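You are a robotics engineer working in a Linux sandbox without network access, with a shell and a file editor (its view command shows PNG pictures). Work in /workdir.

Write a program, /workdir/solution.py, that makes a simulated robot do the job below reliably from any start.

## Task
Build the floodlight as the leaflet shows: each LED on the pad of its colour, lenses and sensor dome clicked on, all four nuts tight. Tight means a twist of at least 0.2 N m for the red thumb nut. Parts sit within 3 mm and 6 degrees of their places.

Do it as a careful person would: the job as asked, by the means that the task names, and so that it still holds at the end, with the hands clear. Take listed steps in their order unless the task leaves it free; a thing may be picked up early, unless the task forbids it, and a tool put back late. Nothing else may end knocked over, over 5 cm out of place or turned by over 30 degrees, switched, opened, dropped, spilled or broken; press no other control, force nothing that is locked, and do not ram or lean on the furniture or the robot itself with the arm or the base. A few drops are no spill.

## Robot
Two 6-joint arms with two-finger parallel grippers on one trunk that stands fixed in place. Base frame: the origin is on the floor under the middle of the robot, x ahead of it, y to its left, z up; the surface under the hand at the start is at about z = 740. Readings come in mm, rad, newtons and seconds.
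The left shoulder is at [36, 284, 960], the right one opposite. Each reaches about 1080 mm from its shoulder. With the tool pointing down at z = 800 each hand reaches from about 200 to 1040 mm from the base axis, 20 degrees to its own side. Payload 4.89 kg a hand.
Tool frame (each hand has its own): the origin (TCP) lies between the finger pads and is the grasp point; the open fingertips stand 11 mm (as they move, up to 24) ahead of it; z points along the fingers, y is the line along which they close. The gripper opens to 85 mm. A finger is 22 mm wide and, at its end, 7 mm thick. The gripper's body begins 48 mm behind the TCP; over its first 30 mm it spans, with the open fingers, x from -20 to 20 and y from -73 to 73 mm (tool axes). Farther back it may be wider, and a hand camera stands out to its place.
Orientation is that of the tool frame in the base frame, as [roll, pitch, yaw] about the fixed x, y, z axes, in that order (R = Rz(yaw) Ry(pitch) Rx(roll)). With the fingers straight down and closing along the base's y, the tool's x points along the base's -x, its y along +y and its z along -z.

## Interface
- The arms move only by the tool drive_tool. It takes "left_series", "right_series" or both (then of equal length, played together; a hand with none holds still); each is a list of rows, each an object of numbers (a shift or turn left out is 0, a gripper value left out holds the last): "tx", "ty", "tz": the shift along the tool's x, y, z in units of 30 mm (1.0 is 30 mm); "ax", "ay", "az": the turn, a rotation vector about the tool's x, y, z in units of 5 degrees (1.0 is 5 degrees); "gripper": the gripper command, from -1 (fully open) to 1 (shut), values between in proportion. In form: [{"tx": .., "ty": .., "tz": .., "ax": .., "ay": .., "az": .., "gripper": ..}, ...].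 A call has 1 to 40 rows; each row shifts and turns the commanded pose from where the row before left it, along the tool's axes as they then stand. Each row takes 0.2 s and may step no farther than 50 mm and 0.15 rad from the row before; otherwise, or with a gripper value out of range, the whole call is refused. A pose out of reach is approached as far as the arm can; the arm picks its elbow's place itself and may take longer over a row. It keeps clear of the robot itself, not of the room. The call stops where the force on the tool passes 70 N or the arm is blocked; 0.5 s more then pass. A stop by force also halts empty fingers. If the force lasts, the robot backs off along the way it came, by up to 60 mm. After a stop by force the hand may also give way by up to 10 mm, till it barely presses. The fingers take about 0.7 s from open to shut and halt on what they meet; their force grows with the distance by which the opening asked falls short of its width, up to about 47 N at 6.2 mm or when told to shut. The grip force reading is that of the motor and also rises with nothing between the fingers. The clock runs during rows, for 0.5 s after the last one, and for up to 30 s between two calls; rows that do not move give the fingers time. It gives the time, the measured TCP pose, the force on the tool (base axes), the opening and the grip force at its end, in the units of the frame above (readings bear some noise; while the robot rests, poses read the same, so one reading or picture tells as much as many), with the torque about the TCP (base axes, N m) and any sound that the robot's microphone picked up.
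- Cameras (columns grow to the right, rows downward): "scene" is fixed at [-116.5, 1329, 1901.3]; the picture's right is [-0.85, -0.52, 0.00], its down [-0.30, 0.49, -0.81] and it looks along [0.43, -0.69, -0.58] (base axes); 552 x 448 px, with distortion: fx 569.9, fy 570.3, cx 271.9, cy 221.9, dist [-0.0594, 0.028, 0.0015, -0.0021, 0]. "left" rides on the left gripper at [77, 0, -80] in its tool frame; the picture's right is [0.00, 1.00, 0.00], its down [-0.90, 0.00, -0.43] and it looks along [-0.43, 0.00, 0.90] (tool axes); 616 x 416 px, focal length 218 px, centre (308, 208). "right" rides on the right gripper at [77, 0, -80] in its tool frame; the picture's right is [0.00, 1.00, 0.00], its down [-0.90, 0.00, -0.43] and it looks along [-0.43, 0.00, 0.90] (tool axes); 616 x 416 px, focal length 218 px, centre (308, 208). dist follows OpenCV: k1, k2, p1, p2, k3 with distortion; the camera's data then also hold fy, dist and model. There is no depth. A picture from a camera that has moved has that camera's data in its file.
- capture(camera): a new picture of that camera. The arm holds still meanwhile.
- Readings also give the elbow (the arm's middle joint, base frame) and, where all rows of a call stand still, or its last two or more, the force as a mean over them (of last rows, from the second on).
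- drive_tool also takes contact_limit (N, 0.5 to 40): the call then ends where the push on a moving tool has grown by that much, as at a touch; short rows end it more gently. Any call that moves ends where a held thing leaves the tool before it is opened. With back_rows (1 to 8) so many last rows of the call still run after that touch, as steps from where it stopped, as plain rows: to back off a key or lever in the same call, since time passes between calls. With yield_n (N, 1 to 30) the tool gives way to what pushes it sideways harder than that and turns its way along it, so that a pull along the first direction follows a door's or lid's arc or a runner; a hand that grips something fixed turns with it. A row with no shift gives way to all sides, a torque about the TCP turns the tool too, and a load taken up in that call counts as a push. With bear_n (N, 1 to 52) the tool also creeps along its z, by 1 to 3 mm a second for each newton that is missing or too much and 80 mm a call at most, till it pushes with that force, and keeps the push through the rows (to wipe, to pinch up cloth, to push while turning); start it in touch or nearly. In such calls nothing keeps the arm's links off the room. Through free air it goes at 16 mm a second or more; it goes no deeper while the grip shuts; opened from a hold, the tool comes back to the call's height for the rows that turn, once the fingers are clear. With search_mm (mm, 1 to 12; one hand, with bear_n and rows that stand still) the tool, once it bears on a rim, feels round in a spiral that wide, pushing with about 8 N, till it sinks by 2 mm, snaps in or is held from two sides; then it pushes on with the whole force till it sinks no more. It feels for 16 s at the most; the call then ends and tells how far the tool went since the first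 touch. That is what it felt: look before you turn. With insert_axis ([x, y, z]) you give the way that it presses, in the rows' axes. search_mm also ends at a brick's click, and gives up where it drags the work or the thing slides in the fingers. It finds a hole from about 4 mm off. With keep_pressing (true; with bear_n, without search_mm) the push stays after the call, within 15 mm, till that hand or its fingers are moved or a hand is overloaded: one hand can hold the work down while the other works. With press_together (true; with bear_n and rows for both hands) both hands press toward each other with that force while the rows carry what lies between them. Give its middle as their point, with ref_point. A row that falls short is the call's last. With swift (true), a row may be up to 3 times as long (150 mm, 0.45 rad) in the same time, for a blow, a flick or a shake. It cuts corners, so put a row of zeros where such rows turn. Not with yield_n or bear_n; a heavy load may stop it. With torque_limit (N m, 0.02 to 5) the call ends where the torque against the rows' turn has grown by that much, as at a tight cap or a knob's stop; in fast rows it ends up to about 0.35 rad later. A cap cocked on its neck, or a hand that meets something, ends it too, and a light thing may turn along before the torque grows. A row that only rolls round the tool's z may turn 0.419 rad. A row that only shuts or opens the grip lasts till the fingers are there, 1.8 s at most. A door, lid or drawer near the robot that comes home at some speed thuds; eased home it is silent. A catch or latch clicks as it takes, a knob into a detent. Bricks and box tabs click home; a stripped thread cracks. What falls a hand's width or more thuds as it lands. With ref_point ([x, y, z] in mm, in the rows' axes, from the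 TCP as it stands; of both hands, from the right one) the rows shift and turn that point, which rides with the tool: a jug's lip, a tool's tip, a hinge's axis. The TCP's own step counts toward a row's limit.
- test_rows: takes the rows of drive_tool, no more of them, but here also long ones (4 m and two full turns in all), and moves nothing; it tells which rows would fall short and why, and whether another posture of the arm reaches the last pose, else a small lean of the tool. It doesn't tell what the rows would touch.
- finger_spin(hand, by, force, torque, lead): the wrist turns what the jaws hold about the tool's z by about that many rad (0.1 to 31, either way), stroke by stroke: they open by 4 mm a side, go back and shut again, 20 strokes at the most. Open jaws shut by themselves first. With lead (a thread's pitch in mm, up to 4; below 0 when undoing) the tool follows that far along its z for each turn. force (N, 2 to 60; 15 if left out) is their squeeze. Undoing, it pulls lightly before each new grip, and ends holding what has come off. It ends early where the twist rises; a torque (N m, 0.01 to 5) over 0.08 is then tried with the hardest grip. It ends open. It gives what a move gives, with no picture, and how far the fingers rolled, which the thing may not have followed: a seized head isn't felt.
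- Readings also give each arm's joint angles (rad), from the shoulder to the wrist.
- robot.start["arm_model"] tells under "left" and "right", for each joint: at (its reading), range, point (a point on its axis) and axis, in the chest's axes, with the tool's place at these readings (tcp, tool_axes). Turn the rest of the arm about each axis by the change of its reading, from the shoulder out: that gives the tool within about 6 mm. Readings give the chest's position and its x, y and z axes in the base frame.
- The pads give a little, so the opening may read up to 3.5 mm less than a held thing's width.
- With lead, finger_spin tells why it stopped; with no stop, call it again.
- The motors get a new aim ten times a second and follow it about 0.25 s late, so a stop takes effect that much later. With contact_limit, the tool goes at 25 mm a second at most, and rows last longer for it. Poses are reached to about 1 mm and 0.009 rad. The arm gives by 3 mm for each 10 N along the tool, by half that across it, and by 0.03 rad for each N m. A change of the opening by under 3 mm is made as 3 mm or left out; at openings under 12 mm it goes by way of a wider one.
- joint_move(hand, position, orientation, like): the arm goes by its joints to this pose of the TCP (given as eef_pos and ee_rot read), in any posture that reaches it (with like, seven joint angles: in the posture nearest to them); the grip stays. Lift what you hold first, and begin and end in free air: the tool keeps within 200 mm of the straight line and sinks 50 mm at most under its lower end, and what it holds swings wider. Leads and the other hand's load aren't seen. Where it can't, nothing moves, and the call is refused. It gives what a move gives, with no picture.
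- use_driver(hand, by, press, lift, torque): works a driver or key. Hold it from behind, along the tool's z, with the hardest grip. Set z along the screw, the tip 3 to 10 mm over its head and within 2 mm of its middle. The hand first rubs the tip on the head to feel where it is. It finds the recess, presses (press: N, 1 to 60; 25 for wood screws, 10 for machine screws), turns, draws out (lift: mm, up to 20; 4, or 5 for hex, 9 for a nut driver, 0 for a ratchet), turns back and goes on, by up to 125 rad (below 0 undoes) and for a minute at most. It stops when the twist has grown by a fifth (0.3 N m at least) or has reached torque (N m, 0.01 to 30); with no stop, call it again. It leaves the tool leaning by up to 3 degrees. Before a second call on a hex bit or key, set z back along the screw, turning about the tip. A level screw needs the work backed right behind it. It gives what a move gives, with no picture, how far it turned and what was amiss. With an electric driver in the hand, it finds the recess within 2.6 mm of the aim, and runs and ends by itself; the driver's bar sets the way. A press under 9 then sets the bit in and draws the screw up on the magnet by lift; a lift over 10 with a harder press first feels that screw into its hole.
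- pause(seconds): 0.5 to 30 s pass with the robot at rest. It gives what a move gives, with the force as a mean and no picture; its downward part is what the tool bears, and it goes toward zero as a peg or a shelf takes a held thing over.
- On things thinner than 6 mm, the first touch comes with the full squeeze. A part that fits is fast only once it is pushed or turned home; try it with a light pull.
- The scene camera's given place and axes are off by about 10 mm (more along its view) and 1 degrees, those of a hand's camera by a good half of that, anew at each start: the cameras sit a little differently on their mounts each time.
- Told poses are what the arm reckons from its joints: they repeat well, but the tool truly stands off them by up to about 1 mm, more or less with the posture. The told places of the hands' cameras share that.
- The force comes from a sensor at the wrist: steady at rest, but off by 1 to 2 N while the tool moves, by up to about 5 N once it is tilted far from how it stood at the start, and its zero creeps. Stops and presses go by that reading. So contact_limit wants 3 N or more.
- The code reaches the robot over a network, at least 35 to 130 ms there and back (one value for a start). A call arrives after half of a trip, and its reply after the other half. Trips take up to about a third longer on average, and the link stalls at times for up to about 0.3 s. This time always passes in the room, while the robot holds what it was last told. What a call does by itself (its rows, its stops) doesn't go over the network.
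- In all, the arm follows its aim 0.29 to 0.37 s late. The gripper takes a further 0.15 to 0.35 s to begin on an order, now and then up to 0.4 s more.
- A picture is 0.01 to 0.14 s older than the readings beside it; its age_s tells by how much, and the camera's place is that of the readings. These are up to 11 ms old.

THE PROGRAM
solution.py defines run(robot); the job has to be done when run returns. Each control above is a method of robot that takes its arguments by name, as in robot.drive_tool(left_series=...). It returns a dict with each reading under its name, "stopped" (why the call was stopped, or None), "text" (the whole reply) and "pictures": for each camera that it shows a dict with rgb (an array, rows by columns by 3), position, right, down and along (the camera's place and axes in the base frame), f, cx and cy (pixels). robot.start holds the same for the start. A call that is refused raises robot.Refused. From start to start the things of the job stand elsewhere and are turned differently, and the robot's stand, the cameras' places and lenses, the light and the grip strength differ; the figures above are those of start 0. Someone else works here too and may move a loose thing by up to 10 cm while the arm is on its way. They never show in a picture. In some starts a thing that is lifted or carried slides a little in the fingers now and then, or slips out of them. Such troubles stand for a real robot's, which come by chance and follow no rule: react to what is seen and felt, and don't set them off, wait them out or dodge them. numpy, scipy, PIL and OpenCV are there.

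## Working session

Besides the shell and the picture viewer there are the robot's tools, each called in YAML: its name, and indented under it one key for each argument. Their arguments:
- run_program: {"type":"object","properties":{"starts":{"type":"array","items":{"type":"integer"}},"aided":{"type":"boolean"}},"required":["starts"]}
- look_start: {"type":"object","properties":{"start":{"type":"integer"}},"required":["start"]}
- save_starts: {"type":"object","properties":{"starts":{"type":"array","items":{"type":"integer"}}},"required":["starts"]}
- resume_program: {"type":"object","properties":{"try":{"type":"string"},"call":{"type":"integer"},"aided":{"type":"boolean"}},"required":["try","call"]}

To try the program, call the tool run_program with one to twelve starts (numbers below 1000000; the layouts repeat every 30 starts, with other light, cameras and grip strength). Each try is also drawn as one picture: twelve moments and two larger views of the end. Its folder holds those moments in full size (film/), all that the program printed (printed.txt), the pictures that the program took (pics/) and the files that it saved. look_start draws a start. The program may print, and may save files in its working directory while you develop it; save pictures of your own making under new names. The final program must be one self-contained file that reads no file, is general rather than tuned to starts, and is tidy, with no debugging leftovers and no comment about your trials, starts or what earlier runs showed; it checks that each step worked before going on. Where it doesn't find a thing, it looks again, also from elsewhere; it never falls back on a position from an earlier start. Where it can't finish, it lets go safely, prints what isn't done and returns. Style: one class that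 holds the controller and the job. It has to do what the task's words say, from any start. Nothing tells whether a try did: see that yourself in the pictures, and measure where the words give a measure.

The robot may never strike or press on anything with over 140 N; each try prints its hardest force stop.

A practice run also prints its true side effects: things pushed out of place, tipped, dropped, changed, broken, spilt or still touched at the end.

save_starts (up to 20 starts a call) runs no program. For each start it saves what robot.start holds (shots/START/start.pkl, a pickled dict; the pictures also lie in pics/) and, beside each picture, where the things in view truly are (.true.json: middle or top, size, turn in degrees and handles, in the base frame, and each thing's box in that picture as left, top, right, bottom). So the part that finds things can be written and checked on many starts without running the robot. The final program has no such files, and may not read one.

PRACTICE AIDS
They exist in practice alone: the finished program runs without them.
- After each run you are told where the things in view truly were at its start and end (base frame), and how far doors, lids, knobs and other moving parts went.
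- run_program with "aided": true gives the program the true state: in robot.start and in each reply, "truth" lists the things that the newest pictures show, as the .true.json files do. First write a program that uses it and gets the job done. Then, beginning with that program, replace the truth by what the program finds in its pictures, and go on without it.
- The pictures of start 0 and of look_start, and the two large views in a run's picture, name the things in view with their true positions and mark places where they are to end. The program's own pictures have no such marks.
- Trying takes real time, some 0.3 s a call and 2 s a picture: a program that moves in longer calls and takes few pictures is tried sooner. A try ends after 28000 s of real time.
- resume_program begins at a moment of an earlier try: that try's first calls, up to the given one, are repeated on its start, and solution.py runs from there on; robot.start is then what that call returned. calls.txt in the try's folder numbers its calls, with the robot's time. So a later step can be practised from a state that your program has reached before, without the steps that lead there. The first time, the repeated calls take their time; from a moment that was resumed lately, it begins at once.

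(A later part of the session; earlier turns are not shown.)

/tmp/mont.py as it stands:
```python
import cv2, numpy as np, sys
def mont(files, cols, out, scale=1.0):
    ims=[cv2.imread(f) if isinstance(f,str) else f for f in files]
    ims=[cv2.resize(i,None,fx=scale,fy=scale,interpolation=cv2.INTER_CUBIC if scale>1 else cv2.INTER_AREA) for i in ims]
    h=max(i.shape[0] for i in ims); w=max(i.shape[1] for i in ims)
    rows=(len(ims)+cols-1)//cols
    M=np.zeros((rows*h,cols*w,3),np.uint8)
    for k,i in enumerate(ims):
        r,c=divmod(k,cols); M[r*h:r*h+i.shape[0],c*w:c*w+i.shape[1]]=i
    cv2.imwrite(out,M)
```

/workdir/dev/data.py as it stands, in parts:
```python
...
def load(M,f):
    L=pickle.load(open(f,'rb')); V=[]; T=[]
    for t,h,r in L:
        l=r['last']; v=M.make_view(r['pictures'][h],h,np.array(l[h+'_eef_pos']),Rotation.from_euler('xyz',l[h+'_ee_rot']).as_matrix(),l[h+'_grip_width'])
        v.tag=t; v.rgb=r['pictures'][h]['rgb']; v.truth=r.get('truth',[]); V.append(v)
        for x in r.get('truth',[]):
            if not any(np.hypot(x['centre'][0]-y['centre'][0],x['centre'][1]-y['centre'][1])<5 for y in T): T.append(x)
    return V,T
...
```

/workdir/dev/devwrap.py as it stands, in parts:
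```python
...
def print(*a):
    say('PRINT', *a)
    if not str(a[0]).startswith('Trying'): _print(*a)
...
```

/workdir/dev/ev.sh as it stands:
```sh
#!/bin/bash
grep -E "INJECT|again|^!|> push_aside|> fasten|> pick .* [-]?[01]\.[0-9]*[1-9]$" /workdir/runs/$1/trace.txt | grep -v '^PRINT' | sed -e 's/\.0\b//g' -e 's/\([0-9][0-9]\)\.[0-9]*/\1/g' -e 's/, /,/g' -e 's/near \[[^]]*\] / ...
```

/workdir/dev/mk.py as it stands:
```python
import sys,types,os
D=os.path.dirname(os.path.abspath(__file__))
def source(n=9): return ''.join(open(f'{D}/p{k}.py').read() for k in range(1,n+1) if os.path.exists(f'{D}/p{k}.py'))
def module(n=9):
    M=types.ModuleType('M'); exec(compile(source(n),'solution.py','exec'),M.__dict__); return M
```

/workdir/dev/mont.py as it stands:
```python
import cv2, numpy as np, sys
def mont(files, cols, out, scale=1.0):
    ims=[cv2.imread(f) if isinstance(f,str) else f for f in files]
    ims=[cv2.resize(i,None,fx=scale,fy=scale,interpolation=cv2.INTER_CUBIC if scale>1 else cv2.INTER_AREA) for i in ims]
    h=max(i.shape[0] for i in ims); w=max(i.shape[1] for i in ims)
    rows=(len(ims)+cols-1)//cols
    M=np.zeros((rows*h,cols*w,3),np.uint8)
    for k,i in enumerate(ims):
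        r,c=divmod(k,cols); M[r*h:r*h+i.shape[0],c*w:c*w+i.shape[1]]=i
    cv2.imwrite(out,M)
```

run_program:
  starts: [117,118,119,120,121,122,123,124]
  aided: true

```text
start 117: the program ran to its end; ended at 3068 s after 1265 calls; force stops 0; side effects: none; picture: runs/025_start117/film.png
truly, at the start (base frame, mm): warm flood led middle [783.0, 42.0, 746.0], turned -26.0 degrees; flood reflector middle [738.0, 377.0, 756.0], turned 70.0 degrees; cool flood led middle [393.0, 156.0, 746.0], turned 148.0 degrees; flood reflector middle [540.0, 112.0, 756.0], turned -39.0 degrees; warm flood led middle [589.0, 259.0, 746.0], turned 88.0 degrees; flood reflector middle [471.0, 345.0, 756.0], turned 14.0 degrees; cool flood led middle [510.0, -255.0, 746.0], turned -140.0 degrees; flood reflector middle [442.0, 263.0, 756.0], turned -90.0 degrees; floodlight shell middle [745.0, 195.0, 763.0], turned -90.0 degrees; floodlight front middle [745.0, -265.0, 748.0], turned -90.0 degrees; flood lens middle [627.0, -515.0, 745.0], turned -128.0 degrees; red thumb nut middle [906.0, 253.0, 747.0], turned -104.0 degrees; flood lens middle [386.0, -114.0, 745.0], turned 105.0 degrees; red thumb nut middle [871.0, 314.0, 747.0], turned 155.0 degrees; flood lens middle [466.0, -360.0, 745.0], turned 118.0 degrees; red thumb nut middle [673.0, -413.0, 747.0], turned 65.0 degrees
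truly, at the end (base frame, mm): flood reflector middle [614.0, -69.0, 791.0], turned 68.0 degrees; cool flood led middle [614.0, -70.0, 776.0], turned 90.0 degrees; flood reflector middle [686.0, -70.0, 791.0], turned -15.0 degrees; warm flood led middle [615.0, 2.0, 776.0], turned 180.0 degrees; flood reflector middle [614.0, 2.0, 791.0], turned 7.0 degrees; cool flood led middle [686.0, 1.0, 776.0], turned 180.0 degrees; flood reflector middle [686.0, 1.0, 791.0], turned -91.0 degrees; floodlight shell middle [650.0, -34.0, 793.0], turned -90.0 degrees; floodlight front middle [650.0, -34.0, 824.0], turned -90.0 degrees; flood lens middle [614.0, 2.0, 810.0], turned -87.0 degrees; red thumb nut middle [582.0, 34.0, 827.0], turned -137.0 degrees; flood lens middle [686.0, 1.0, 810.0], turned 149.0 degrees; red thumb nut middle [581.0, -102.0, 827.0], turned 87.0 degrees; flood lens middle [614.0, -69.0, 810.0], turned 126.0 degrees; red thumb nut middle [718.0, 33.0, 827.0], turned 62.0 degrees; flood lens middle [686.0, -70.0, 810.0], turned 143.0 degrees
The floodlight is built.
calls 1265 sim 3068 s real 2979 s retries 13

start 118: the program ran to its end; ended at 4162 s after 1760 calls; force stops 0; side effects: none; picture: runs/025_start118/film.png
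truly, at the start (base frame, mm): warm flood led middle [757.0, 174.0, 746.0], turned -27.0 degrees; flood reflector middle [607.0, 220.0, 756.0], turned -46.0 degrees; cool flood led middle [501.0, 203.0, 746.0], turned 153.0 degrees; flood reflector middle [860.0, 407.0, 756.0], turned 41.0 degrees; warm flood led middle [714.0, -203.0, 746.0], turned -109.0 degrees; flood reflector middle [569.0, 119.0, 756.0], turned 111.0 degrees; cool flood led middle [508.0, -179.0, 746.0], turned 97.0 degrees; flood reflector middle [717.0, 418.0, 756.0], turned -19.0 degrees; floodlight shell middle [895.0, 245.0, 763.0], turned -90.0 degrees; floodlight front middle [862.0, -195.0, 748.0], turned -162.0 degrees; flood lens middle [589.0, -174.0, 745.0], turned 146.0 degrees; red thumb nut middle [926.0, 399.0, 747.0], turned -175.0 degrees; flood lens middle [555.0, -82.0, 745.0], turned 120.0 degrees; red thumb nut middle [665.0, 41.0, 747.0], turned -143.0 degrees; flood lens middle [772.0, -387.0, 745.0], turned -24.0 degrees; red thumb nut middle [636.0, -102.0, 747.0], turned -62.0 degrees
truly, at the end (base frame, mm): flood reflector middle [837.0, 52.0, 791.0], turned -47.0 degrees; flood reflector middle [764.0, -22.0, 791.0], turned -106.0 degrees; flood reflector middle [836.0, -21.0, 791.0], turned 75.0 degrees; flood reflector middle [764.0, 51.0, 791.0], turned -34.0 degrees; floodlight shell middle [800.0, 15.0, 793.0], turned -90.0 degrees; floodlight front middle [800.0, 15.0, 824.0], turned -180.0 degrees; flood lens middle [837.0, 52.0, 810.0], turned 106.0 degrees; red thumb nut middle [732.0, -53.0, 827.0], turned -149.0 degrees; flood lens middle [836.0, -21.0, 810.0], turned 99.0 degrees; red thumb nut middle [868.0, -53.0, 827.0], turned -31.0 degrees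; flood lens middle [764.0, 51.0, 810.0], turned -12.0 degrees; red thumb nut middle [868.0, 83.0, 827.0], turned -40.0 degrees; flood lens middle [764.0, -22.0, 810.0], turned -35.0 degrees; red thumb nut middle [732.0, 83.0, 827.0], turned -98.0 degrees; sensor dome middle [800.0, 15.0, 832.0], turned -39.0 degrees
The floodlight is built.
calls 1760 sim 4162 s real 3681 s retries 21

start 119: the program ran to its end; ended at 1306 s after 645 calls; force stops 0; side effects: none; picture: runs/025_start119/film.png
truly, at the start (base frame, mm): warm flood led middle [605.0, -25.0, 746.0], turned 40.0 degrees; flood reflector middle [719.0, 231.0, 756.0], turned -50.0 degrees; cool flood led middle [915.0, 380.0, 746.0], turned 52.0 degrees; flood reflector middle [581.0, 224.0, 756.0], turned 163.0 degrees; warm flood led middle [571.0, -117.0, 746.0], turned 109.0 degrees; flood reflector middle [678.0, 318.0, 756.0], turned -95.0 degrees; cool flood led middle [645.0, 82.0, 746.0], turned 87.0 degrees; flood reflector middle [487.0, 46.0, 756.0], turned 101.0 degrees; floodlight shell middle [880.0, 224.0, 763.0], turned -101.0 degrees; floodlight front middle [895.0, -215.0, 748.0], turned -90.0 degrees; flood lens middle [704.0, -120.0, 745.0], turned -79.0 degrees; red thumb nut middle [740.0, 323.0, 747.0], turned 34.0 degrees; flood lens middle [721.0, -300.0, 745.0], turned -77.0 degrees; red thumb nut middle [740.0, 384.0, 747.0], turned 60.0 degrees; flood lens middle [573.0, -402.0, 745.0], turned -133.0 degrees; red thumb nut middle [1027.0, -349.0, 747.0], turned -39.0 degrees
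truly, at the end (base frame, mm): warm flood led middle [836.0, -22.0, 776.0], turned 0.0 degrees; flood reflector middle [719.0, 231.0, 756.0], turned -50.0 degrees; cool flood led middle [824.0, 130.0, 746.0], turned -34.0 degrees; flood reflector middle [581.0, 224.0, 756.0], turned 163.0 degrees; warm flood led middle [571.0, -117.0, 746.0], turned 109.0 degrees; flood reflector middle [678.0, 318.0, 756.0], turned -95.0 degrees; cool flood led middle [836.0, 51.0, 776.0], turned 90.0 degrees; flood reflector middle [487.0, 46.0, 756.0], turned 101.0 degrees; floodlight shell middle [873.0, 251.0, 763.0], turned -103.0 degrees; floodlight front middle [895.0, -215.0, 748.0], turned -90.0 degrees; flood lens middle [704.0, -120.0, 745.0], turned -79.0 degrees; red thumb nut middle [740.0, 323.0, 747.0], turned 34.0 degrees; flood lens middle [721.0, -300.0, 745.0], turned -77.0 degrees; red thumb nut middle [740.0, 384.0, 747.0], turned 60.0 degrees; flood lens middle [573.0, -402.0, 745.0], turned -133.0 degrees; red thumb nut middle [911.0, -357.0, 747.0], turned -49.0 degrees
Stopped: the step failed each time. Not fitted: cool, warm, reflector, reflector, reflector, reflector, lens, lens, lens, lens, shell, front, nut, nut, nut, nut, dome.
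calls 645 sim 1306 s real 968 s retries 11

start 120: the program ran to its end; ended at 2306 s after 918 calls; force stops 0; side effects: none; picture: runs/025_start120/film.png
truly, at the start (base frame, mm): warm flood led middle [532.0, -12.0, 746.0], turned 114.0 degrees; flood reflector middle [831.0, 483.0, 756.0], turned 98.0 degrees; cool flood led middle [637.0, 283.0, 746.0], turned -105.0 degrees; flood reflector middle [743.0, 453.0, 756.0], turned 120.0 degrees; warm flood led middle [422.0, -175.0, 746.0], turned -83.0 degrees; flood reflector middle [525.0, 71.0, 756.0], turned -35.0 degrees; cool flood led middle [550.0, -102.0, 746.0], turned -117.0 degrees; flood reflector middle [506.0, 292.0, 756.0], turned 80.0 degrees; floodlight shell middle [813.0, 237.0, 763.0], turned -68.0 degrees; floodlight front middle [795.0, -215.0, 748.0], turned -90.0 degrees; flood lens middle [637.0, -250.0, 745.0], turned 28.0 degrees; red thumb nut middle [615.0, 375.0, 747.0], turned 108.0 degrees; flood lens middle [430.0, -109.0, 745.0], turned 87.0 degrees; red thumb nut middle [602.0, 209.0, 747.0], turned -15.0 degrees; flood lens middle [750.0, -371.0, 745.0], turned -92.0 degrees; red thumb nut middle [786.0, -453.0, 747.0], turned 96.0 degrees
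truly, at the end (base frame, mm): warm flood led middle [736.0, -20.0, 776.0], turned 90.0 degrees; flood reflector middle [665.0, 50.0, 791.0], turned 83.0 degrees; cool flood led middle [664.0, -21.0, 776.0], turned -90.0 degrees; flood reflector middle [664.0, -22.0, 791.0], turned 104.0 degrees; warm flood led middle [664.0, 51.0, 776.0], turned 180.0 degrees; flood reflector middle [736.0, -20.0, 791.0], turned -12.0 degrees; cool flood led middle [737.0, 51.0, 776.0], turned -90.0 degrees; flood reflector middle [737.0, 51.0, 791.0], turned 78.0 degrees; floodlight shell middle [700.0, 15.0, 793.0], turned -90.0 degrees; floodlight front middle [700.0, 15.0, 824.0], turned -90.0 degrees; flood lens middle [736.0, -20.0, 810.0], turned 31.0 degrees; red thumb nut middle [768.0, 83.0, 827.0], turned 84.0 degrees; flood lens middle [737.0, 51.0, 810.0], turned 104.0 degrees; red thumb nut middle [768.0, -53.0, 827.0], turned -33.0 degrees; flood lens middle [665.0, 50.0, 810.0], turned -84.0 degrees; red thumb nut middle [632.0, 83.0, 827.0], turned 114.0 degrees
The floodlight is built.
calls 918 sim 2306 s real 2491 s retries 9

start 121: the program ran to its end; ended at 2611 s after 1062 calls; force stops 0; side effects: none; picture: runs/025_start121/film.png
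truly, at the start (base frame, mm): warm flood led middle [580.0, 85.0, 746.0], turned -135.0 degrees; flood reflector middle [532.0, 184.0, 756.0], turned 59.0 degrees; cool flood led middle [443.0, 170.0, 746.0], turned -1.0 degrees; flood reflector middle [644.0, 454.0, 756.0], turned 114.0 degrees; warm flood led middle [590.0, -54.0, 746.0], turned -89.0 degrees; flood reflector middle [679.0, 223.0, 756.0], turned 147.0 degrees; cool flood led middle [468.0, 36.0, 746.0], turned -98.0 degrees; flood reflector middle [886.0, 413.0, 756.0], turned 94.0 degrees; floodlight shell middle [845.0, 245.0, 763.0], turned -90.0 degrees; floodlight front middle [829.0, -230.0, 748.0], turned -99.0 degrees; flood lens middle [609.0, -143.0, 745.0], turned 16.0 degrees; red thumb nut middle [697.0, 352.0, 747.0], turned 54.0 degrees; flood lens middle [527.0, -148.0, 745.0], turned 6.0 degrees; red thumb nut middle [594.0, 315.0, 747.0], turned 101.0 degrees; flood lens middle [566.0, -369.0, 745.0], turned -157.0 degrees; red thumb nut middle [833.0, -398.0, 747.0], turned 107.0 degrees
truly, at the end (base frame, mm): flood reflector middle [786.0, 51.0, 791.0], turned 74.0 degrees; cool flood led middle [714.0, -20.0, 776.0], turned 0.0 degrees; flood reflector middle [713.0, 52.0, 791.0], turned 101.0 degrees; warm flood led middle [714.0, 52.0, 776.0], turned -90.0 degrees; flood reflector middle [786.0, -20.0, 791.0], turned 154.0 degrees; flood reflector middle [715.0, -20.0, 791.0], turned 86.0 degrees; floodlight shell middle [749.0, 16.0, 793.0], turned -90.0 degrees; floodlight front middle [750.0, 16.0, 824.0], turned -90.0 degrees; flood lens middle [786.0, -20.0, 810.0], turned 2.0 degrees; red thumb nut middle [818.0, 83.0, 827.0], turned 27.0 degrees; flood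 lens middle [786.0, 51.0, 810.0], turned 169.0 degrees; red thumb nut middle [681.0, -52.0, 827.0], turned 83.0 degrees; flood lens middle [715.0, -20.0, 810.0], turned -149.0 degrees; red thumb nut middle [682.0, 84.0, 827.0], turned -22.0 degrees; flood lens middle [713.0, 52.0, 810.0], turned 22.0 degrees; red thumb nut middle [817.0, -53.0, 827.0], turned -59.0 degrees
The floodlight is built.
calls 1062 sim 2611 s real 2683 s retries 13

start 122: the program ran to its end; ended at 3220 s after 1288 calls; force stops 0; side effects: none; picture: runs/025_start122/film.png
truly, at the start (base frame, mm): warm flood led middle [517.0, 62.0, 746.0], turned -61.0 degrees; flood reflector middle [643.0, 257.0, 756.0], turned -105.0 degrees; cool flood led middle [599.0, 152.0, 746.0], turned -110.0 degrees; flood reflector middle [487.0, 324.0, 756.0], turned 84.0 degrees; warm flood led middle [847.0, -39.0, 746.0], turned -115.0 degrees; flood reflector middle [489.0, 160.0, 756.0], turned -60.0 degrees; cool flood led middle [513.0, -13.0, 746.0], turned -175.0 degrees; flood reflector middle [619.0, 355.0, 756.0], turned 165.0 degrees; floodlight shell middle [784.0, 243.0, 763.0], turned -89.0 degrees; floodlight front middle [795.0, -215.0, 748.0], turned -90.0 degrees; flood lens middle [545.0, -240.0, 745.0], turned -30.0 degrees; red thumb nut middle [801.0, 425.0, 747.0], turned -81.0 degrees; flood lens middle [628.0, -300.0, 745.0], turned 71.0 degrees; red thumb nut middle [714.0, 381.0, 747.0], turned 33.0 degrees; flood lens middle [650.0, -138.0, 745.0], turned -133.0 degrees; red thumb nut middle [587.0, -389.0, 747.0], turned 173.0 degrees
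truly, at the end (base frame, mm): flood reflector middle [736.0, -21.0, 791.0], turned -105.0 degrees; flood reflector middle [665.0, 51.0, 791.0], turned 48.0 degrees; warm flood led middle [664.0, 51.0, 776.0], turned -90.0 degrees; flood reflector middle [736.0, 51.0, 791.0], turned -37.0 degrees; cool flood led middle [665.0, -21.0, 776.0], turned -180.0 degrees; flood reflector middle [665.0, -21.0, 791.0], turned 161.0 degrees; floodlight shell middle [701.0, 15.0, 793.0], turned -90.0 degrees; floodlight front middle [700.0, 15.0, 824.0], turned -90.0 degrees; flood lens middle [736.0, 51.0, 810.0], turned -102.0 degrees; red thumb nut middle [632.0, 83.0, 827.0], turned -170.0 degrees; flood lens middle [665.0, -21.0, 810.0], turned 75.0 degrees; red thumb nut middle [768.0, 83.0, 827.0], turned 24.0 degrees; flood lens middle [736.0, -21.0, 810.0], turned -96.0 degrees; red thumb nut middle [632.0, -53.0, 827.0], turned 176.0 degrees; flood lens middle [665.0, 51.0, 810.0], turned -175.0 degrees; red thumb nut middle [768.0, -53.0, 827.0], turned 36.0 degrees
The floodlight is built.
calls 1288 sim 3220 s real 3083 s retries 13

start 123: the program ran to its end; ended at 627 s after 326 calls; force stops 5, the hardest at 152 N; side effects: none; picture: runs/025_start123/film.png
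truly, at the start (base frame, mm): warm flood led middle [787.0, -116.0, 746.0], turned 126.0 degrees; flood reflector middle [656.0, 23.0, 756.0], turned -47.0 degrees; cool flood led middle [872.0, 422.0, 746.0], turned 137.0 degrees; flood reflector middle [987.0, 91.0, 756.0], turned 47.0 degrees; warm flood led middle [604.0, 113.0, 746.0], turned 152.0 degrees; flood reflector middle [983.0, 433.0, 756.0], turned -115.0 degrees; cool flood led middle [597.0, -144.0, 746.0], turned -13.0 degrees; flood reflector middle [682.0, 165.0, 756.0], turned -67.0 degrees; floodlight shell middle [907.0, 238.0, 763.0], turned -96.0 degrees; floodlight front middle [932.0, -208.0, 748.0], turned -90.0 degrees; flood lens middle [688.0, -228.0, 745.0], turned -30.0 degrees; red thumb nut middle [642.0, 290.0, 747.0], turned -59.0 degrees; flood lens middle [972.0, -363.0, 745.0], turned -141.0 degrees; red thumb nut middle [762.0, 452.0, 747.0], turned 70.0 degrees; flood lens middle [714.0, -66.0, 745.0], turned 177.0 degrees; red thumb nut middle [704.0, -129.0, 747.0], turned -114.0 degrees
truly, at the end (base frame, mm): warm flood led middle [882.0, -394.0, 746.0], turned 112.0 degrees; flood reflector middle [656.0, 23.0, 756.0], turned -47.0 degrees; cool flood led middle [613.0, 104.0, 746.0], turned 75.0 degrees; flood reflector middle [987.0, 91.0, 756.0], turned 47.0 degrees; warm flood led middle [667.0, -362.0, 779.0], turned -180.0 degrees; flood reflector middle [983.0, 433.0, 756.0], turned -115.0 degrees; cool flood led middle [699.0, -306.0, 776.0], turned 1.0 degrees; flood reflector middle [682.0, 165.0, 756.0], turned -67.0 degrees; floodlight shell middle [856.0, -76.0, 763.0], turned -82.0 degrees; floodlight front middle [1026.0, -410.0, 748.0], turned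 -68.0 degrees; flood lens middle [580.0, -222.0, 745.0], turned -92.0 degrees; red thumb nut middle [642.0, 290.0, 747.0], turned -59.0 degrees; flood lens middle [1027.0, -529.0, 745.0], turned 175.0 degrees; red thumb nut middle [762.0, 452.0, 747.0], turned 70.0 degrees; flood lens middle [642.0, -75.0, 745.0], turned 169.0 degrees; red thumb nut middle [704.0, -129.0, 747.0], turned -114.0 degrees
Stopped: the step failed each time. Not fitted: cool, warm, warm, reflector, reflector, reflector, reflector, lens, lens, lens, lens, shell, front, nut, nut, nut, nut, dome.
Trouble while taking the hands clear: the right arm did not get to its goal: stopped in row 5 (right hand): the force on the tool passed its limit at 70 N (the readings are from after the stop); the commanded pose is now the measured one.
calls 326 sim 627 s real 511 s retries 12

start 124: the program ran to its end; ended at 1277 s after 648 calls; force stops 0; side effects: none; picture: runs/025_start124/film.png
truly, at the start (base frame, mm): warm flood led middle [838.0, 18.0, 746.0], turned 19.0 degrees; flood reflector middle [434.0, 55.0, 756.0], turned -108.0 degrees; cool flood led middle [574.0, 213.0, 746.0], turned 95.0 degrees; flood reflector middle [628.0, 503.0, 756.0], turned -66.0 degrees; warm flood led middle [608.0, -126.0, 746.0], turned -123.0 degrees; flood reflector middle [402.0, 202.0, 756.0], turned 99.0 degrees; cool flood led middle [383.0, -91.0, 746.0], turned -158.0 degrees; flood reflector middle [537.0, 111.0, 756.0], turned 80.0 degrees; floodlight shell middle [720.0, 286.0, 763.0], turned -92.0 degrees; floodlight front middle [764.0, -189.0, 748.0], turned -82.0 degrees; flood lens middle [536.0, 18.0, 745.0], turned 70.0 degrees; red thumb nut middle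 [603.0, 374.0, 747.0], turned 176.0 degrees; flood lens middle [500.0, -234.0, 745.0], turned -8.0 degrees; red thumb nut middle [784.0, 432.0, 747.0], turned 9.0 degrees; flood lens middle [843.0, -458.0, 745.0], turned -54.0 degrees; red thumb nut middle [600.0, -432.0, 747.0], turned 76.0 degrees
truly, at the end (base frame, mm): warm flood led middle [736.0, -21.0, 776.0], turned 0.0 degrees; flood reflector middle [736.0, 51.0, 791.0], turned -78.0 degrees; cool flood led middle [736.0, 50.0, 776.0], turned 90.0 degrees; flood reflector middle [664.0, 51.0, 791.0], turned -88.0 degrees; warm flood led middle [664.0, 51.0, 776.0], turned -180.0 degrees; flood reflector middle [500.0, -16.0, 756.0], turned 110.0 degrees; cool flood led middle [664.0, -21.0, 776.0], turned -180.0 degrees; flood reflector middle [736.0, -21.0, 791.0], turned 44.0 degrees; floodlight shell middle [720.0, 286.0, 763.0], turned -92.0 degrees; floodlight front middle [764.0, -189.0, 748.0], turned -82.0 degrees; flood lens middle [736.0, -21.0, 810.0], turned -80.0 degrees; red thumb nut middle [603.0, 374.0, 747.0], turned 176.0 degrees; flood lens middle [500.0, -234.0, 745.0], turned -8.0 degrees; red thumb nut middle [784.0, 432.0, 747.0], turned 9.0 degrees; red thumb nut middle [590.0, -405.0, 747.0], turned 91.0 degrees; flood lens middle [515.0, 136.0, 745.0], turned 113.0 degrees
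Stopped: the step failed each time. Not fitted: reflector, lens, lens, lens, shell, front, nut, nut, nut, nut, dome.
Trouble while taking the hands clear: the right arm did not get to its goal: None.
Trouble while taking the hands clear: the right arm did not get to its goal: None.
calls 648 sim 1277 s real 1050 s retries 11
```

```bash
cd /workdir/dev; ./ev.sh 025_start123 140 | head -30; grep -n "passed its limit" ../runs/025_start123/trace.txt | head -8 | cut -c1-150
```

```text
INJECT lens
! feel lens slip
again 26 lens -> 642,-75,739,0,upright,59 TRUE 642,-75,745,0 6s
INJECT dome
! feel dome slip
again 34 dome -> 872,212,739,0,upright,23 TRUE  4s
! set_in left arm did not get to its goal: stopped in row 10 left hand: force on tool passed its limit at 70 N the readings are from after s
! set_in cool does not go into its seat
again 59 warm -> 944,-155,858,33,stray,2 TRUE 882,-394,746,0,937,-300,776,0 5s
again 76 warm -> 936,-300,776,1,stray,46 TRUE 882,-394,746,0,937,-300,776,0 7s
again 81 warm -> 936,-300,775,5,stray,45 TRUE 882,-394,746,0,937,-300,776,0 7s
! put_down right arm did not get to its goal: None
! put_down right arm did not get to its goal: stopped in row 5 right hand: force on tool passed its limit at 152 N the readings are from aft
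! put_down right arm did not get to its goal: None
! put_down right arm did not get to its goal: stopped in row 5 right hand: force on tool passed its limit at 70 N the readings are from afte
! put_down right arm did not get to its goal: None
! put_down right arm did not get to its goal: None
! put_down right arm did not get to its goal: stopped in row 5 right hand: force on tool passed its limit at 96 N the readings are from afte
! put_down right arm did not get to its goal: None
! put_down right arm did not get to its goal: stopped in row 5 right hand: force on tool passed its limit at 70 N the readings are from afte
266:  189 364s l drive_ 25  [763.5, 331.4, 802.0] F [-0.5, 0.2, -0.6] w 36.0 stopped in row 10 (left hand): the force on the tool passed its limit   
267:! set_in the left arm did not get to its goal: stopped in row 10 (left hand): the force on the tool passed its limit at 70 N (the readings are fro
268:PRINT Trying again: the left arm did not get to its goal: stopped in row 10 (left hand): the force on the tool passed its limit at 70 N (the readi
445:  316 609s r drive_ 5  [660.1, -359.3, 793.6] F [-3.0, 0.1, 4.9] w 36.0 stopped in row 5 (right hand): the force on the tool passed its limit   
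446:! put_down the right arm did not get to its goal: stopped in row 5 (right hand): the force on the tool passed its limit at 152 N (the readings are
447:PRINT Trying again: the right arm did not get to its goal: stopped in row 5 (right hand): the force on the tool passed its limit at 152 N (the rea
453:  318 613s r drive_ 5  [660.0, -359.8, 793.6] F [-1.5, 1.8, 4.3] w 36.0 stopped in row 5 (right hand): the force on the tool passed its limit   
454:! put_down the right arm did not get to its goal: stopped in row 5 (right hand): the force on the tool passed its limit at 70 N (the readings are 
```

View /workdir/runs/025_start123/film.png

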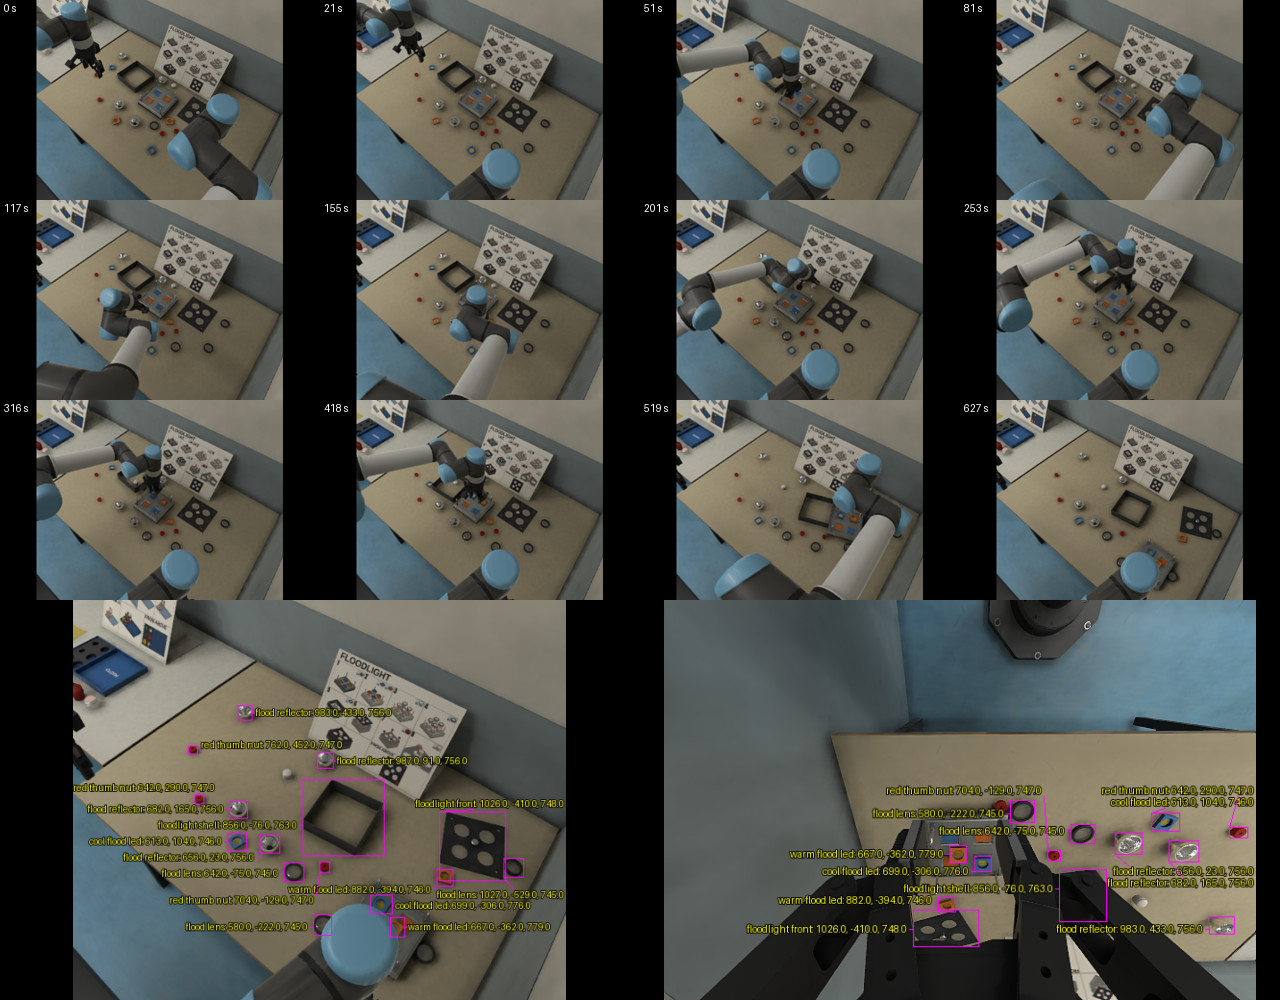

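```bash
cd /workdir/runs && grep -o "('shell', \[[^]]*\])" 024_start115/trace.txt 025_start119/trace.txt 025_start123/trace.txt; grep -n -E "^> (pick|put_down|feel|look_for|bring)" 025_start123/trace.txt | sed -n 8,32p | cut -c1-100; sed -n 258,345p 025_start123/trace.txt | grep -v -e "view " -e PRINT -e "drive_ 2  " | cut -c1-135
```

```text
024_start115/trace.txt:('shell', [881.34, 178.23])
025_start119/trace.txt:('shell', [881.09, 224.18])
025_start123/trace.txt:('shell', [907.11, 238.88])
131:> feel left [865.72, 211.68, 767.8, -0.26, 0.6] 8
139:> look_for dome [872.88, 209.91, 747.85]
152:> bring ('warm', [36.0, -36.0])
159:> pick ('left', 'warm', [603.93, 112.78, 768.21, -0.49, 0.0], 50.0, 11.8, 0.0)
173:> feel left [850.8, -20.06, 797.91, 0.0, 0.0] 9.0
189:> feel left [849.28, -19.92, 805.86, -0.0, 0.0] 4
199:> bring ('cool', [36.0, 36.0])
206:> pick ('left', 'cool', [596.47, -144.42, 768.21, -0.23, 0.0], 50.0, 11.7, 0.0)
222:> feel left [850.22, 51.35, 798.11, -0.0, 0.0] 9.0
236:> feel left [850.64, 51.34, 805.86, 0.0, 0.0] 4
247:> bring ('cool', [-36.0, -36.0])
254:> pick ('left', 'cool', [871.67, 422.71, 768.21, 0.83, 0.0], 50.0, 11.5, 0.0)
269:> put_down left .
271:> feel left [762.54, 330.0, 768.8, 0.0, 0.0] 8
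281:> bring ('cool', [-36.0, -36.0])
290:> feel left [848.92, -19.95, 805.86, -0.0, 0.0] 4
306:> feel left [850.66, 51.61, 805.86, -0.0, 0.0] 4
320:> pick ('left', 'cool', [762.72, 329.9, 768.21, 0.0, 0.0], 50.0, 12.0, 0.0)
337:> feel left [778.54, -20.39, 797.51, 0.0, -0.0] 9.0
342:> put_down left .
344:> feel left [612.5, 104.99, 767.5, -0.26, -0.0] 8
354:> bring ('cool', [-36.0, -36.0])
362:> look_for warm [850.39, -20.4, 769.56]
400:> look_for warm [845.0, -260.0, 769.55]
425:> pick ('right', 'warm', [936.88, -300.88, 794.1, 0.36, 0.0], 50.0, 12.1, 0.08)
   fit 50 n 1 at [872.26, 422.82, 739.55] d [0.59, 0.11] dyaw -0.37 sc 0.70
  186 360s l drive_ 6 {'contact_limit': 4} [872.4, 422.9, 768.9] F [-0.5, 0.2, -0.3] w 50.4   
  187 361s l drive_ 1  [872.3, 422.9, 768.8] F [-0.4, -0.1, -0.2] w 36.0   
< load [-0.08, -0.0, -29.25] -1.571
> set_in left ('cool', [778.24, -20.64, 769.56])
  189 364s l drive_ 25  [763.5, 331.4, 802.0] F [-0.5, 0.2, -0.6] w 36.0 stopped in row 10 (left hand): the force on the tool passed it
! set_in the left arm did not get to its goal: stopped in row 10 (left hand): the force on the tool passed its limit at 70 N (the readi
> put_down left .
  190 367s l drive_ 9  [762.8, 330.5, 783.9] F [-0.5, 0.0, -0.9] w 36.0   
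> feel left [762.54, 330.0, 768.8, 0.0, 0.0] 8
  191 368s l drive_ 2 {'contact_limit': 4} [763.0, 329.9, 776.8] F [-0.1, 0.2, 0.0] w 36.0   
  196 375s l drive_ 9 {'contact_limit': 4} [762.8, 329.9, 769.9] F [-0.5, 1.2, 0.0] w 36.0 stopped in row 9 (left hand): the force on t
< feel 1.10 miss [0.26, -0.1, 0.0]
  197 376s l drive_ 1  [762.1, 330.5, 770.0] F [-0.5, 0.3, -0.2] w 44.4   
  198 378s l drive_ 7  [762.4, 330.5, 819.3] F [0.1, 0.6, -0.6] w 44.4   
> bring ('cool', [-36.0, -36.0])
> check ('warm', [36.0, -36.0])
  199 380s l drive_ 1  [762.4, 330.5, 819.3] F [0.1, 0.7, -0.7] w 0.0   
  200 384s l drive_ 15  [845.6, -18.9, 898.2] F [-0.4, 1.3, -0.7] w 0.0   
   fit 52 n 6 at [813.98, 15.61, 739.56] d [-0.22, 0.08] dyaw -0.11 sc 0.76
   fit 52 n 2 at [848.92, -19.95, 769.56] d [-1.01, 0.5] dyaw -0.84 sc 0.62
  202 385s l drive_ 1  [845.6, -18.8, 898.4] F [-0.3, 1.5, -0.5] w 14.0   
  203 388s l drive_ 7  [848.7, -20.2, 880.1] F [-0.2, -0.1, -0.3] w 14.0   
> feel left [848.92, -19.95, 805.86, -0.0, 0.0] 4
  204 391s l drive_ 15 {'contact_limit': 4} [848.5, -19.9, 809.6] F [-0.8, 0.3, 0.2] w 14.0   
  206 394s l drive_ 6 {'contact_limit': 4} [849.2, -20.0, 805.8] F [-0.5, 0.3, 0.5] w 14.0 stopped in row 6 (left hand): the force on t
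< feel -0.06 miss [0.28, -0.05, 0.0]
   fit 52 n 2 at [848.95, -20.02, 769.5] d [0.03, -0.07] dyaw 0.00 sc 0.61
  207 396s l drive_ 8  [849.2, -19.7, 880.0] F [-0.1, 0.4, -0.3] w 14.0   
< check True
> check ('cool', [36.0, 36.0])
  208 398s l drive_ 1  [849.2, -19.7, 880.0] F [-0.2, 0.2, -0.4] w 0.0   
  209 400s l drive_ 7  [850.3, 51.4, 899.7] F [0.0, 0.2, -0.3] w 0.0   
   fit 53 n 6 at [814.3, 15.57, 739.56] d [0.32, -0.04] dyaw 0.03 sc 0.78
   fit 53 n 2 at [850.66, 51.61, 769.56] d [0.33, 0.07] dyaw 0.50 sc 0.89
  211 402s l drive_ 1  [850.3, 51.2, 899.7] F [0.0, 0.2, -0.4] w 14.0   
  212 404s l drive_ 7  [850.1, 51.1, 879.9] F [0.0, 0.2, -0.4] w 14.0   
> feel left [850.66, 51.61, 805.86, -0.0, 0.0] 4
  213 408s l drive_ 15 {'contact_limit': 4} [850.4, 51.0, 809.2] F [0.2, -0.1, -0.5] w 14.0   
  215 411s l drive_ 6 {'contact_limit': 4} [850.6, 51.4, 805.9] F [-0.8, 0.3, 0.4] w 14.0 stopped in row 6 (left hand): the force on th
< feel 0.04 miss [-0.06, -0.21, 0.0]
   fit 53 n 2 at [850.66, 51.61, 769.6] d [0.0, -0.0] dyaw -0.00 sc 0.90
  216 413s l drive_ 8  [851.0, 51.2, 879.2] F [-0.7, 0.2, -1.1] w 14.0   
< check True
> sight left ('cool', [-36.0, -36.0])
  217 414s l drive_ 1  [851.1, 51.2, 879.2] F [-0.9, 0.1, -1.2] w 0.0   
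  218 416s l drive_ 7  [777.7, -20.2, 899.9] F [-0.3, -0.1, -0.7] w 0.0   
   fit 54 n 6 at [814.37, 15.57, 739.56] d [0.07, 0.01] dyaw 0.10 sc 0.97
   fit 54 n 1 at [778.5, -20.39, 739.55] d [0.1, 0.07] dyaw -0.00 sc 0.95
> pick ('left', 'cool', [762.72, 329.9, 768.21, 0.0, 0.0], 50.0, 12.0, 0.0)
  220 418s l drive_ 1  [777.8, -20.2, 899.9] F [-0.1, -0.2, -1.0] w 50.0   
  221 422s l drive_ 16  [764.1, 330.1, 817.4] F [-0.8, -0.3, -0.6] w 50.0   
  222 424s l drive_ 5 {'contact_limit': 4} [763.1, 330.2, 797.7] F [-0.6, 0.9, 0.6] w 50.0   
   fit 55 n 1 at [761.85, 329.55, 739.55] d [-0.86, -0.35] dyaw 0.24 sc 0.97
  227 429s l drive_ 6 {'contact_limit': 4} [762.0, 329.5, 768.6] F [0.0, 0.2, 0.4] w 50.0   
  228 431s l drive_ 1  [761.9, 329.5, 767.5] F [0.1, 0.2, -0.1] w 36.0   
< load [-0.05, 0.0, -27.95] -1.571
> set_in left ('cool', [778.5, -20.39, 769.56])
  230 435s l drive_ 18  [776.6, -17.3, 829.2] F [-5.1, 10.3, 1.2] w 36.0   
   drift 56 57 0.25
> feel left [778.54, -20.39, 797.51, 0.0, -0.0] 9.0
  232 437s l drive_ 5 {'contact_limit': 4} [778.4, -20.7, 811.0] F [-0.6, 2.6, -1.5] w 36.0 stopped in row 5 (left hand): the force on 
< feel 13.49 miss [-0.14, -0.31, -0.0]
! set_in the cool part does not go into its seat
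> put_down left .
  233 440s l drive_ 11  [613.3, 103.4, 782.8] F [-0.5, -0.3, -0.3] w 36.0   
> feel left [612.5, 104.99, 767.5, -0.26, -0.0] 8
  234 441s l drive_ 2 {'contact_limit': 4} [613.2, 104.4, 775.9] F [0.3, 0.3, -0.7] w 36.0   
```

```bash
cd /workdir/dev && cat logs.py | head -20; cat > moves.py <<'E'
"""when did things move that were not the load: moves.py RUN name"""
import sys,glob,pickle,numpy as np
for run in sys.argv[2:]:
    last=None; out=[]
    for f in sorted(glob.glob(f'/workdir/runs/{run}/log*.pkl')):
        for e in pickle.load(open(f,'rb')):
            if e[0]=='view' and e[8]:
                T=[t for t in e[8] if sys.argv[1] in t['name']]
                if T:
                    c=np.array(T[0]['centre'])
                    if last is not None and np.linalg.norm(c-last[0])>3: out.append('calls %d-%d %s->%s'%(last[1],e[9],last[0].astype(int),c.astype(int)))
                    last=c,e[9]
    print(run,'; '.join(out[:4]))
E
python moves.py shell 024_start115 025_start119 025_start123
```

```text
import pickle,glob,cv2,numpy as np,sys,types
import mk
from mont import mont
np.set_printoptions(suppress=True,linewidth=200,precision=2)
M=mk.module(); R=M.Record
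A=[]
def read(run):
    L=[e for f in sorted(glob.glob(f'/workdir/runs/{run}/log*.pkl')) for e in pickle.load(open(f,'rb'))]; V={}; F=[]; A.clear()
    for e in L:
        if e[0]=='view':
            _,i,h,p,tcp,tool,op,mount,truth,call,cur=e
            V[i]=R(raw=(p,h,tcp,tool,op,mount),truth=truth,call=call,cur=cur,hand=h,tcp=tcp)
        elif e[0]=='again': A.append(R(idxs=e[1],name=e[2],near=e[3],loose=e[4],fitted=e[5],room=e[6],base=e[7],res=e[8]))
        else: F.append(R(idx=e[1],edges=e[2],guess=e[3],span=e[4],swing=e[5],res=e[6],cur=e[7]))
    return V,F
def view(V,i,f=None):
    p,h,tcp,tool,op,mount=V[i].raw; p=dict(p); p['rgb']=cv2.imdecode(p['rgb'],-1)
    v=M.register(M.make_view(p,h,tcp,tool,op),mount); v.rgb=p['rgb']
    return v
def draw(v,edges,f,half=32,sc=5,text='',at=None):
024_start115 calls 83-88 [880 178 763]->[874 208 763]
025_start119 calls 147-154 [880 224 763]->[878 268 763]; calls 189-196 [878 268 763]->[873 251 763]
025_start123 calls 180-184 [907 238 763]->[840 234 763]; calls 188-201 [840 234 763]->[835 212 763]; calls 229-231 [835 209 763]->[ 865 -101  785]; calls 231-244 [ 865 -101  785]->[ 868 -105  763]
```

```bash
cd /workdir/runs && show(){ awk -v a=$2 -v b=$3 '$1+0==a&&$2~/s$/{p=1} p{print} $1+0>=b&&$2~/s$/{exit}' $1/trace.txt | grep -v -e "view " -e PRINT -e "drive_ 2  " | cut -c1-${4:-125}; }; show 024_start115 82 88; echo; show 025_start119 146 154; echo; show 025_start123 179 184; cd ../dev; ./ev.sh 025_start119 120 | head -24; declare -f show > show.sh
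```

```text
  82 165s r drive_ 14  [934.8, -451.3, 880.8] F [-0.5, -0.5, 0.1] w 85.3   
   again 26 nut near [896.76, -405.03, 748.14] -> ([898.97, -406.72, 740.04], 'tilt 0', 'upright', 45) TRUE [([899.0, -406.0,
> shift_aside . .
> pick ('left', 'nut', [939.85, 52.68, 769.57, 0.52, 0.3], 40.0, -4.5, 0.0)
  84 175s r drive_ 22  [429.9, -360.0, 1050.2] F [-0.3, 0.1, 0.4] w 85.3   
  85 176s l drive_ 1  [429.1, 360.3, 1048.8] F [-0.5, 0.1, 0.0] w 40.0   
  86 182s l drive_ 24  [939.4, 52.9, 821.5] F [-1.1, 0.9, 0.3] w 40.0   
  87 184s l drive_ 5 {'contact_limit': 4} [940.0, 52.5, 797.7] F [-1.5, 1.6, -0.7] w 40.0   
   fit 31 n 2 at [944.97, 55.63, 740.04] d [-0.24, -0.15] dyaw -0.00 sc 0.91
  89 186s l drive_ 6 {'contact_limit': 4} [939.9, 52.5, 769.7] F [-1.0, 0.5, 0.5] w 40.0   

  146 277s l drive_ 7  [765.1, -19.9, 899.9] F [0.1, -0.3, 0.0] w 0.0   
   fit 41 n 6 at [801.29, 15.82, 739.96] d [0.21, 0.09] dyaw 0.18 sc 0.94
   fit 41 n 1 at [765.22, -20.43, 739.95] d [-0.22, -0.1] dyaw -0.00 sc 1.00
> pick ('left', 'cool', [915.39, 381.34, 768.61, -0.66, 0.0], 50.0, 11.4, 0.0)
  148 279s l drive_ 1  [765.1, -19.9, 899.7] F [0.1, -0.7, 0.1] w 50.9   
  149 284s l drive_ 18  [916.0, 381.5, 816.1] F [0.1, -0.7, -0.5] w 50.9   
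  150 285s l drive_ 4 {'contact_limit': 4} [915.9, 381.2, 805.3] F [-0.6, -0.7, 0.5] w 50.9 stopped in row 4 (left hand): the
! pick the fingers met something on the way to the cool part
  151 288s l drive_ 9  [916.0, 381.1, 892.3] F [0.0, -0.6, -0.4] w 50.9   
> look_for cool [915.39, 381.34, 739.95]
  152 289s l drive_ 1  [916.0, 381.1, 892.3] F [-0.1, -0.6, -0.3] w 85.1   
  153 293s l drive_ 17  [955.1, 426.2, 880.4] F [-0.3, -1.3, -0.4] w 85.1   
  155 297s l drive_ 14  [887.7, 434.5, 880.2] F [-0.1, -0.4, -0.2] w 85.1   

  179 349s l drive_ 7  [777.9, -20.4, 899.1] F [0.0, 0.5, -0.6] w 0.0   
   fit 49 n 6 at [814.2, 15.53, 739.56] d [-0.02, -0.11] dyaw 0.02 sc 0.98
   fit 49 n 1 at [778.24, -20.64, 739.55] d [0.02, -0.15] dyaw -0.00 sc 1.00
> pick ('left', 'cool', [871.67, 422.71, 768.21, 0.83, 0.0], 50.0, 11.5, 0.0)
  181 351s l drive_ 1  [777.9, -20.3, 899.1] F [0.1, 0.6, -0.5] w 50.4   
  182 355s l drive_ 19  [871.3, 422.5, 816.7] F [-0.6, 0.0, -0.3] w 50.4   
  183 357s l drive_ 4 {'contact_limit': 4} [871.7, 422.6, 796.9] F [0.0, 0.2, 0.3] w 50.4   
   fit 50 n 1 at [872.26, 422.82, 739.55] d [0.59, 0.11] dyaw -0.37 sc 0.70
INJECT nut
! put_down nut slip
again 26 nut -> 911,-357,739,0,upright,45 TRUE 911,-357,747,0 4s
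! pick fingers met something on way to cool part
again 42 cool -> 915,381,739,0,upright,56 TRUE 915,380,746,0 5s
INJECT cool
! set_in cool slip
again 52 cool -> 824,131,745,180,stray,2 TRUE 824,130,746,180 2s
again 69 cool -> 341,640,739,0,upright,0 TRUE 824,130,746,180 2s
again 74 cool -> 824,131,745,180,stray,2 TRUE 824,130,746,180 2s
again 91 cool -> 397,631,755,151,stray,3 TRUE 824,130,746,180 2s
again 96 cool -> 371,666,739,0,upright,0 TRUE 824,130,746,180 5s
again 101 cool -> 824,130,745,180,stray,0 TRUE 824,130,746,180 2s
again 118 cool -> 321,488,739,0,upright,0 TRUE 824,130,746,180 3s
again 123 cool -> 372,673,739,0,upright,0 TRUE 824,130,746,180 6s
again 128 cool -> 825,131,745,180,stray,2 TRUE 824,130,746,180 2s
again 145 cool -> 361,551,757,142,stray,1 TRUE 824,130,746,180 2s
again 150 cool -> 412,666,739,0,upright,0 TRUE 824,130,746,180 6s
again 155 cool -> 824,131,745,180,stray,2 TRUE 824,130,746,180 2s
again 172 cool -> 325,487,739,0,upright,0 TRUE 824,130,746,180 4s
again 177 cool -> 412,669,739,0,upright,0 TRUE 824,130,746,180 4s
again 182 cool -> 824,131,745,180,stray,2 TRUE 824,130,746,180 2s
again 199 cool -> 319,518,739,0,upright,0 TRUE 824,130,746,180 3s
again 204 cool -> 824,130,745,180,stray,2 TRUE 824,130,746,180 2s
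```

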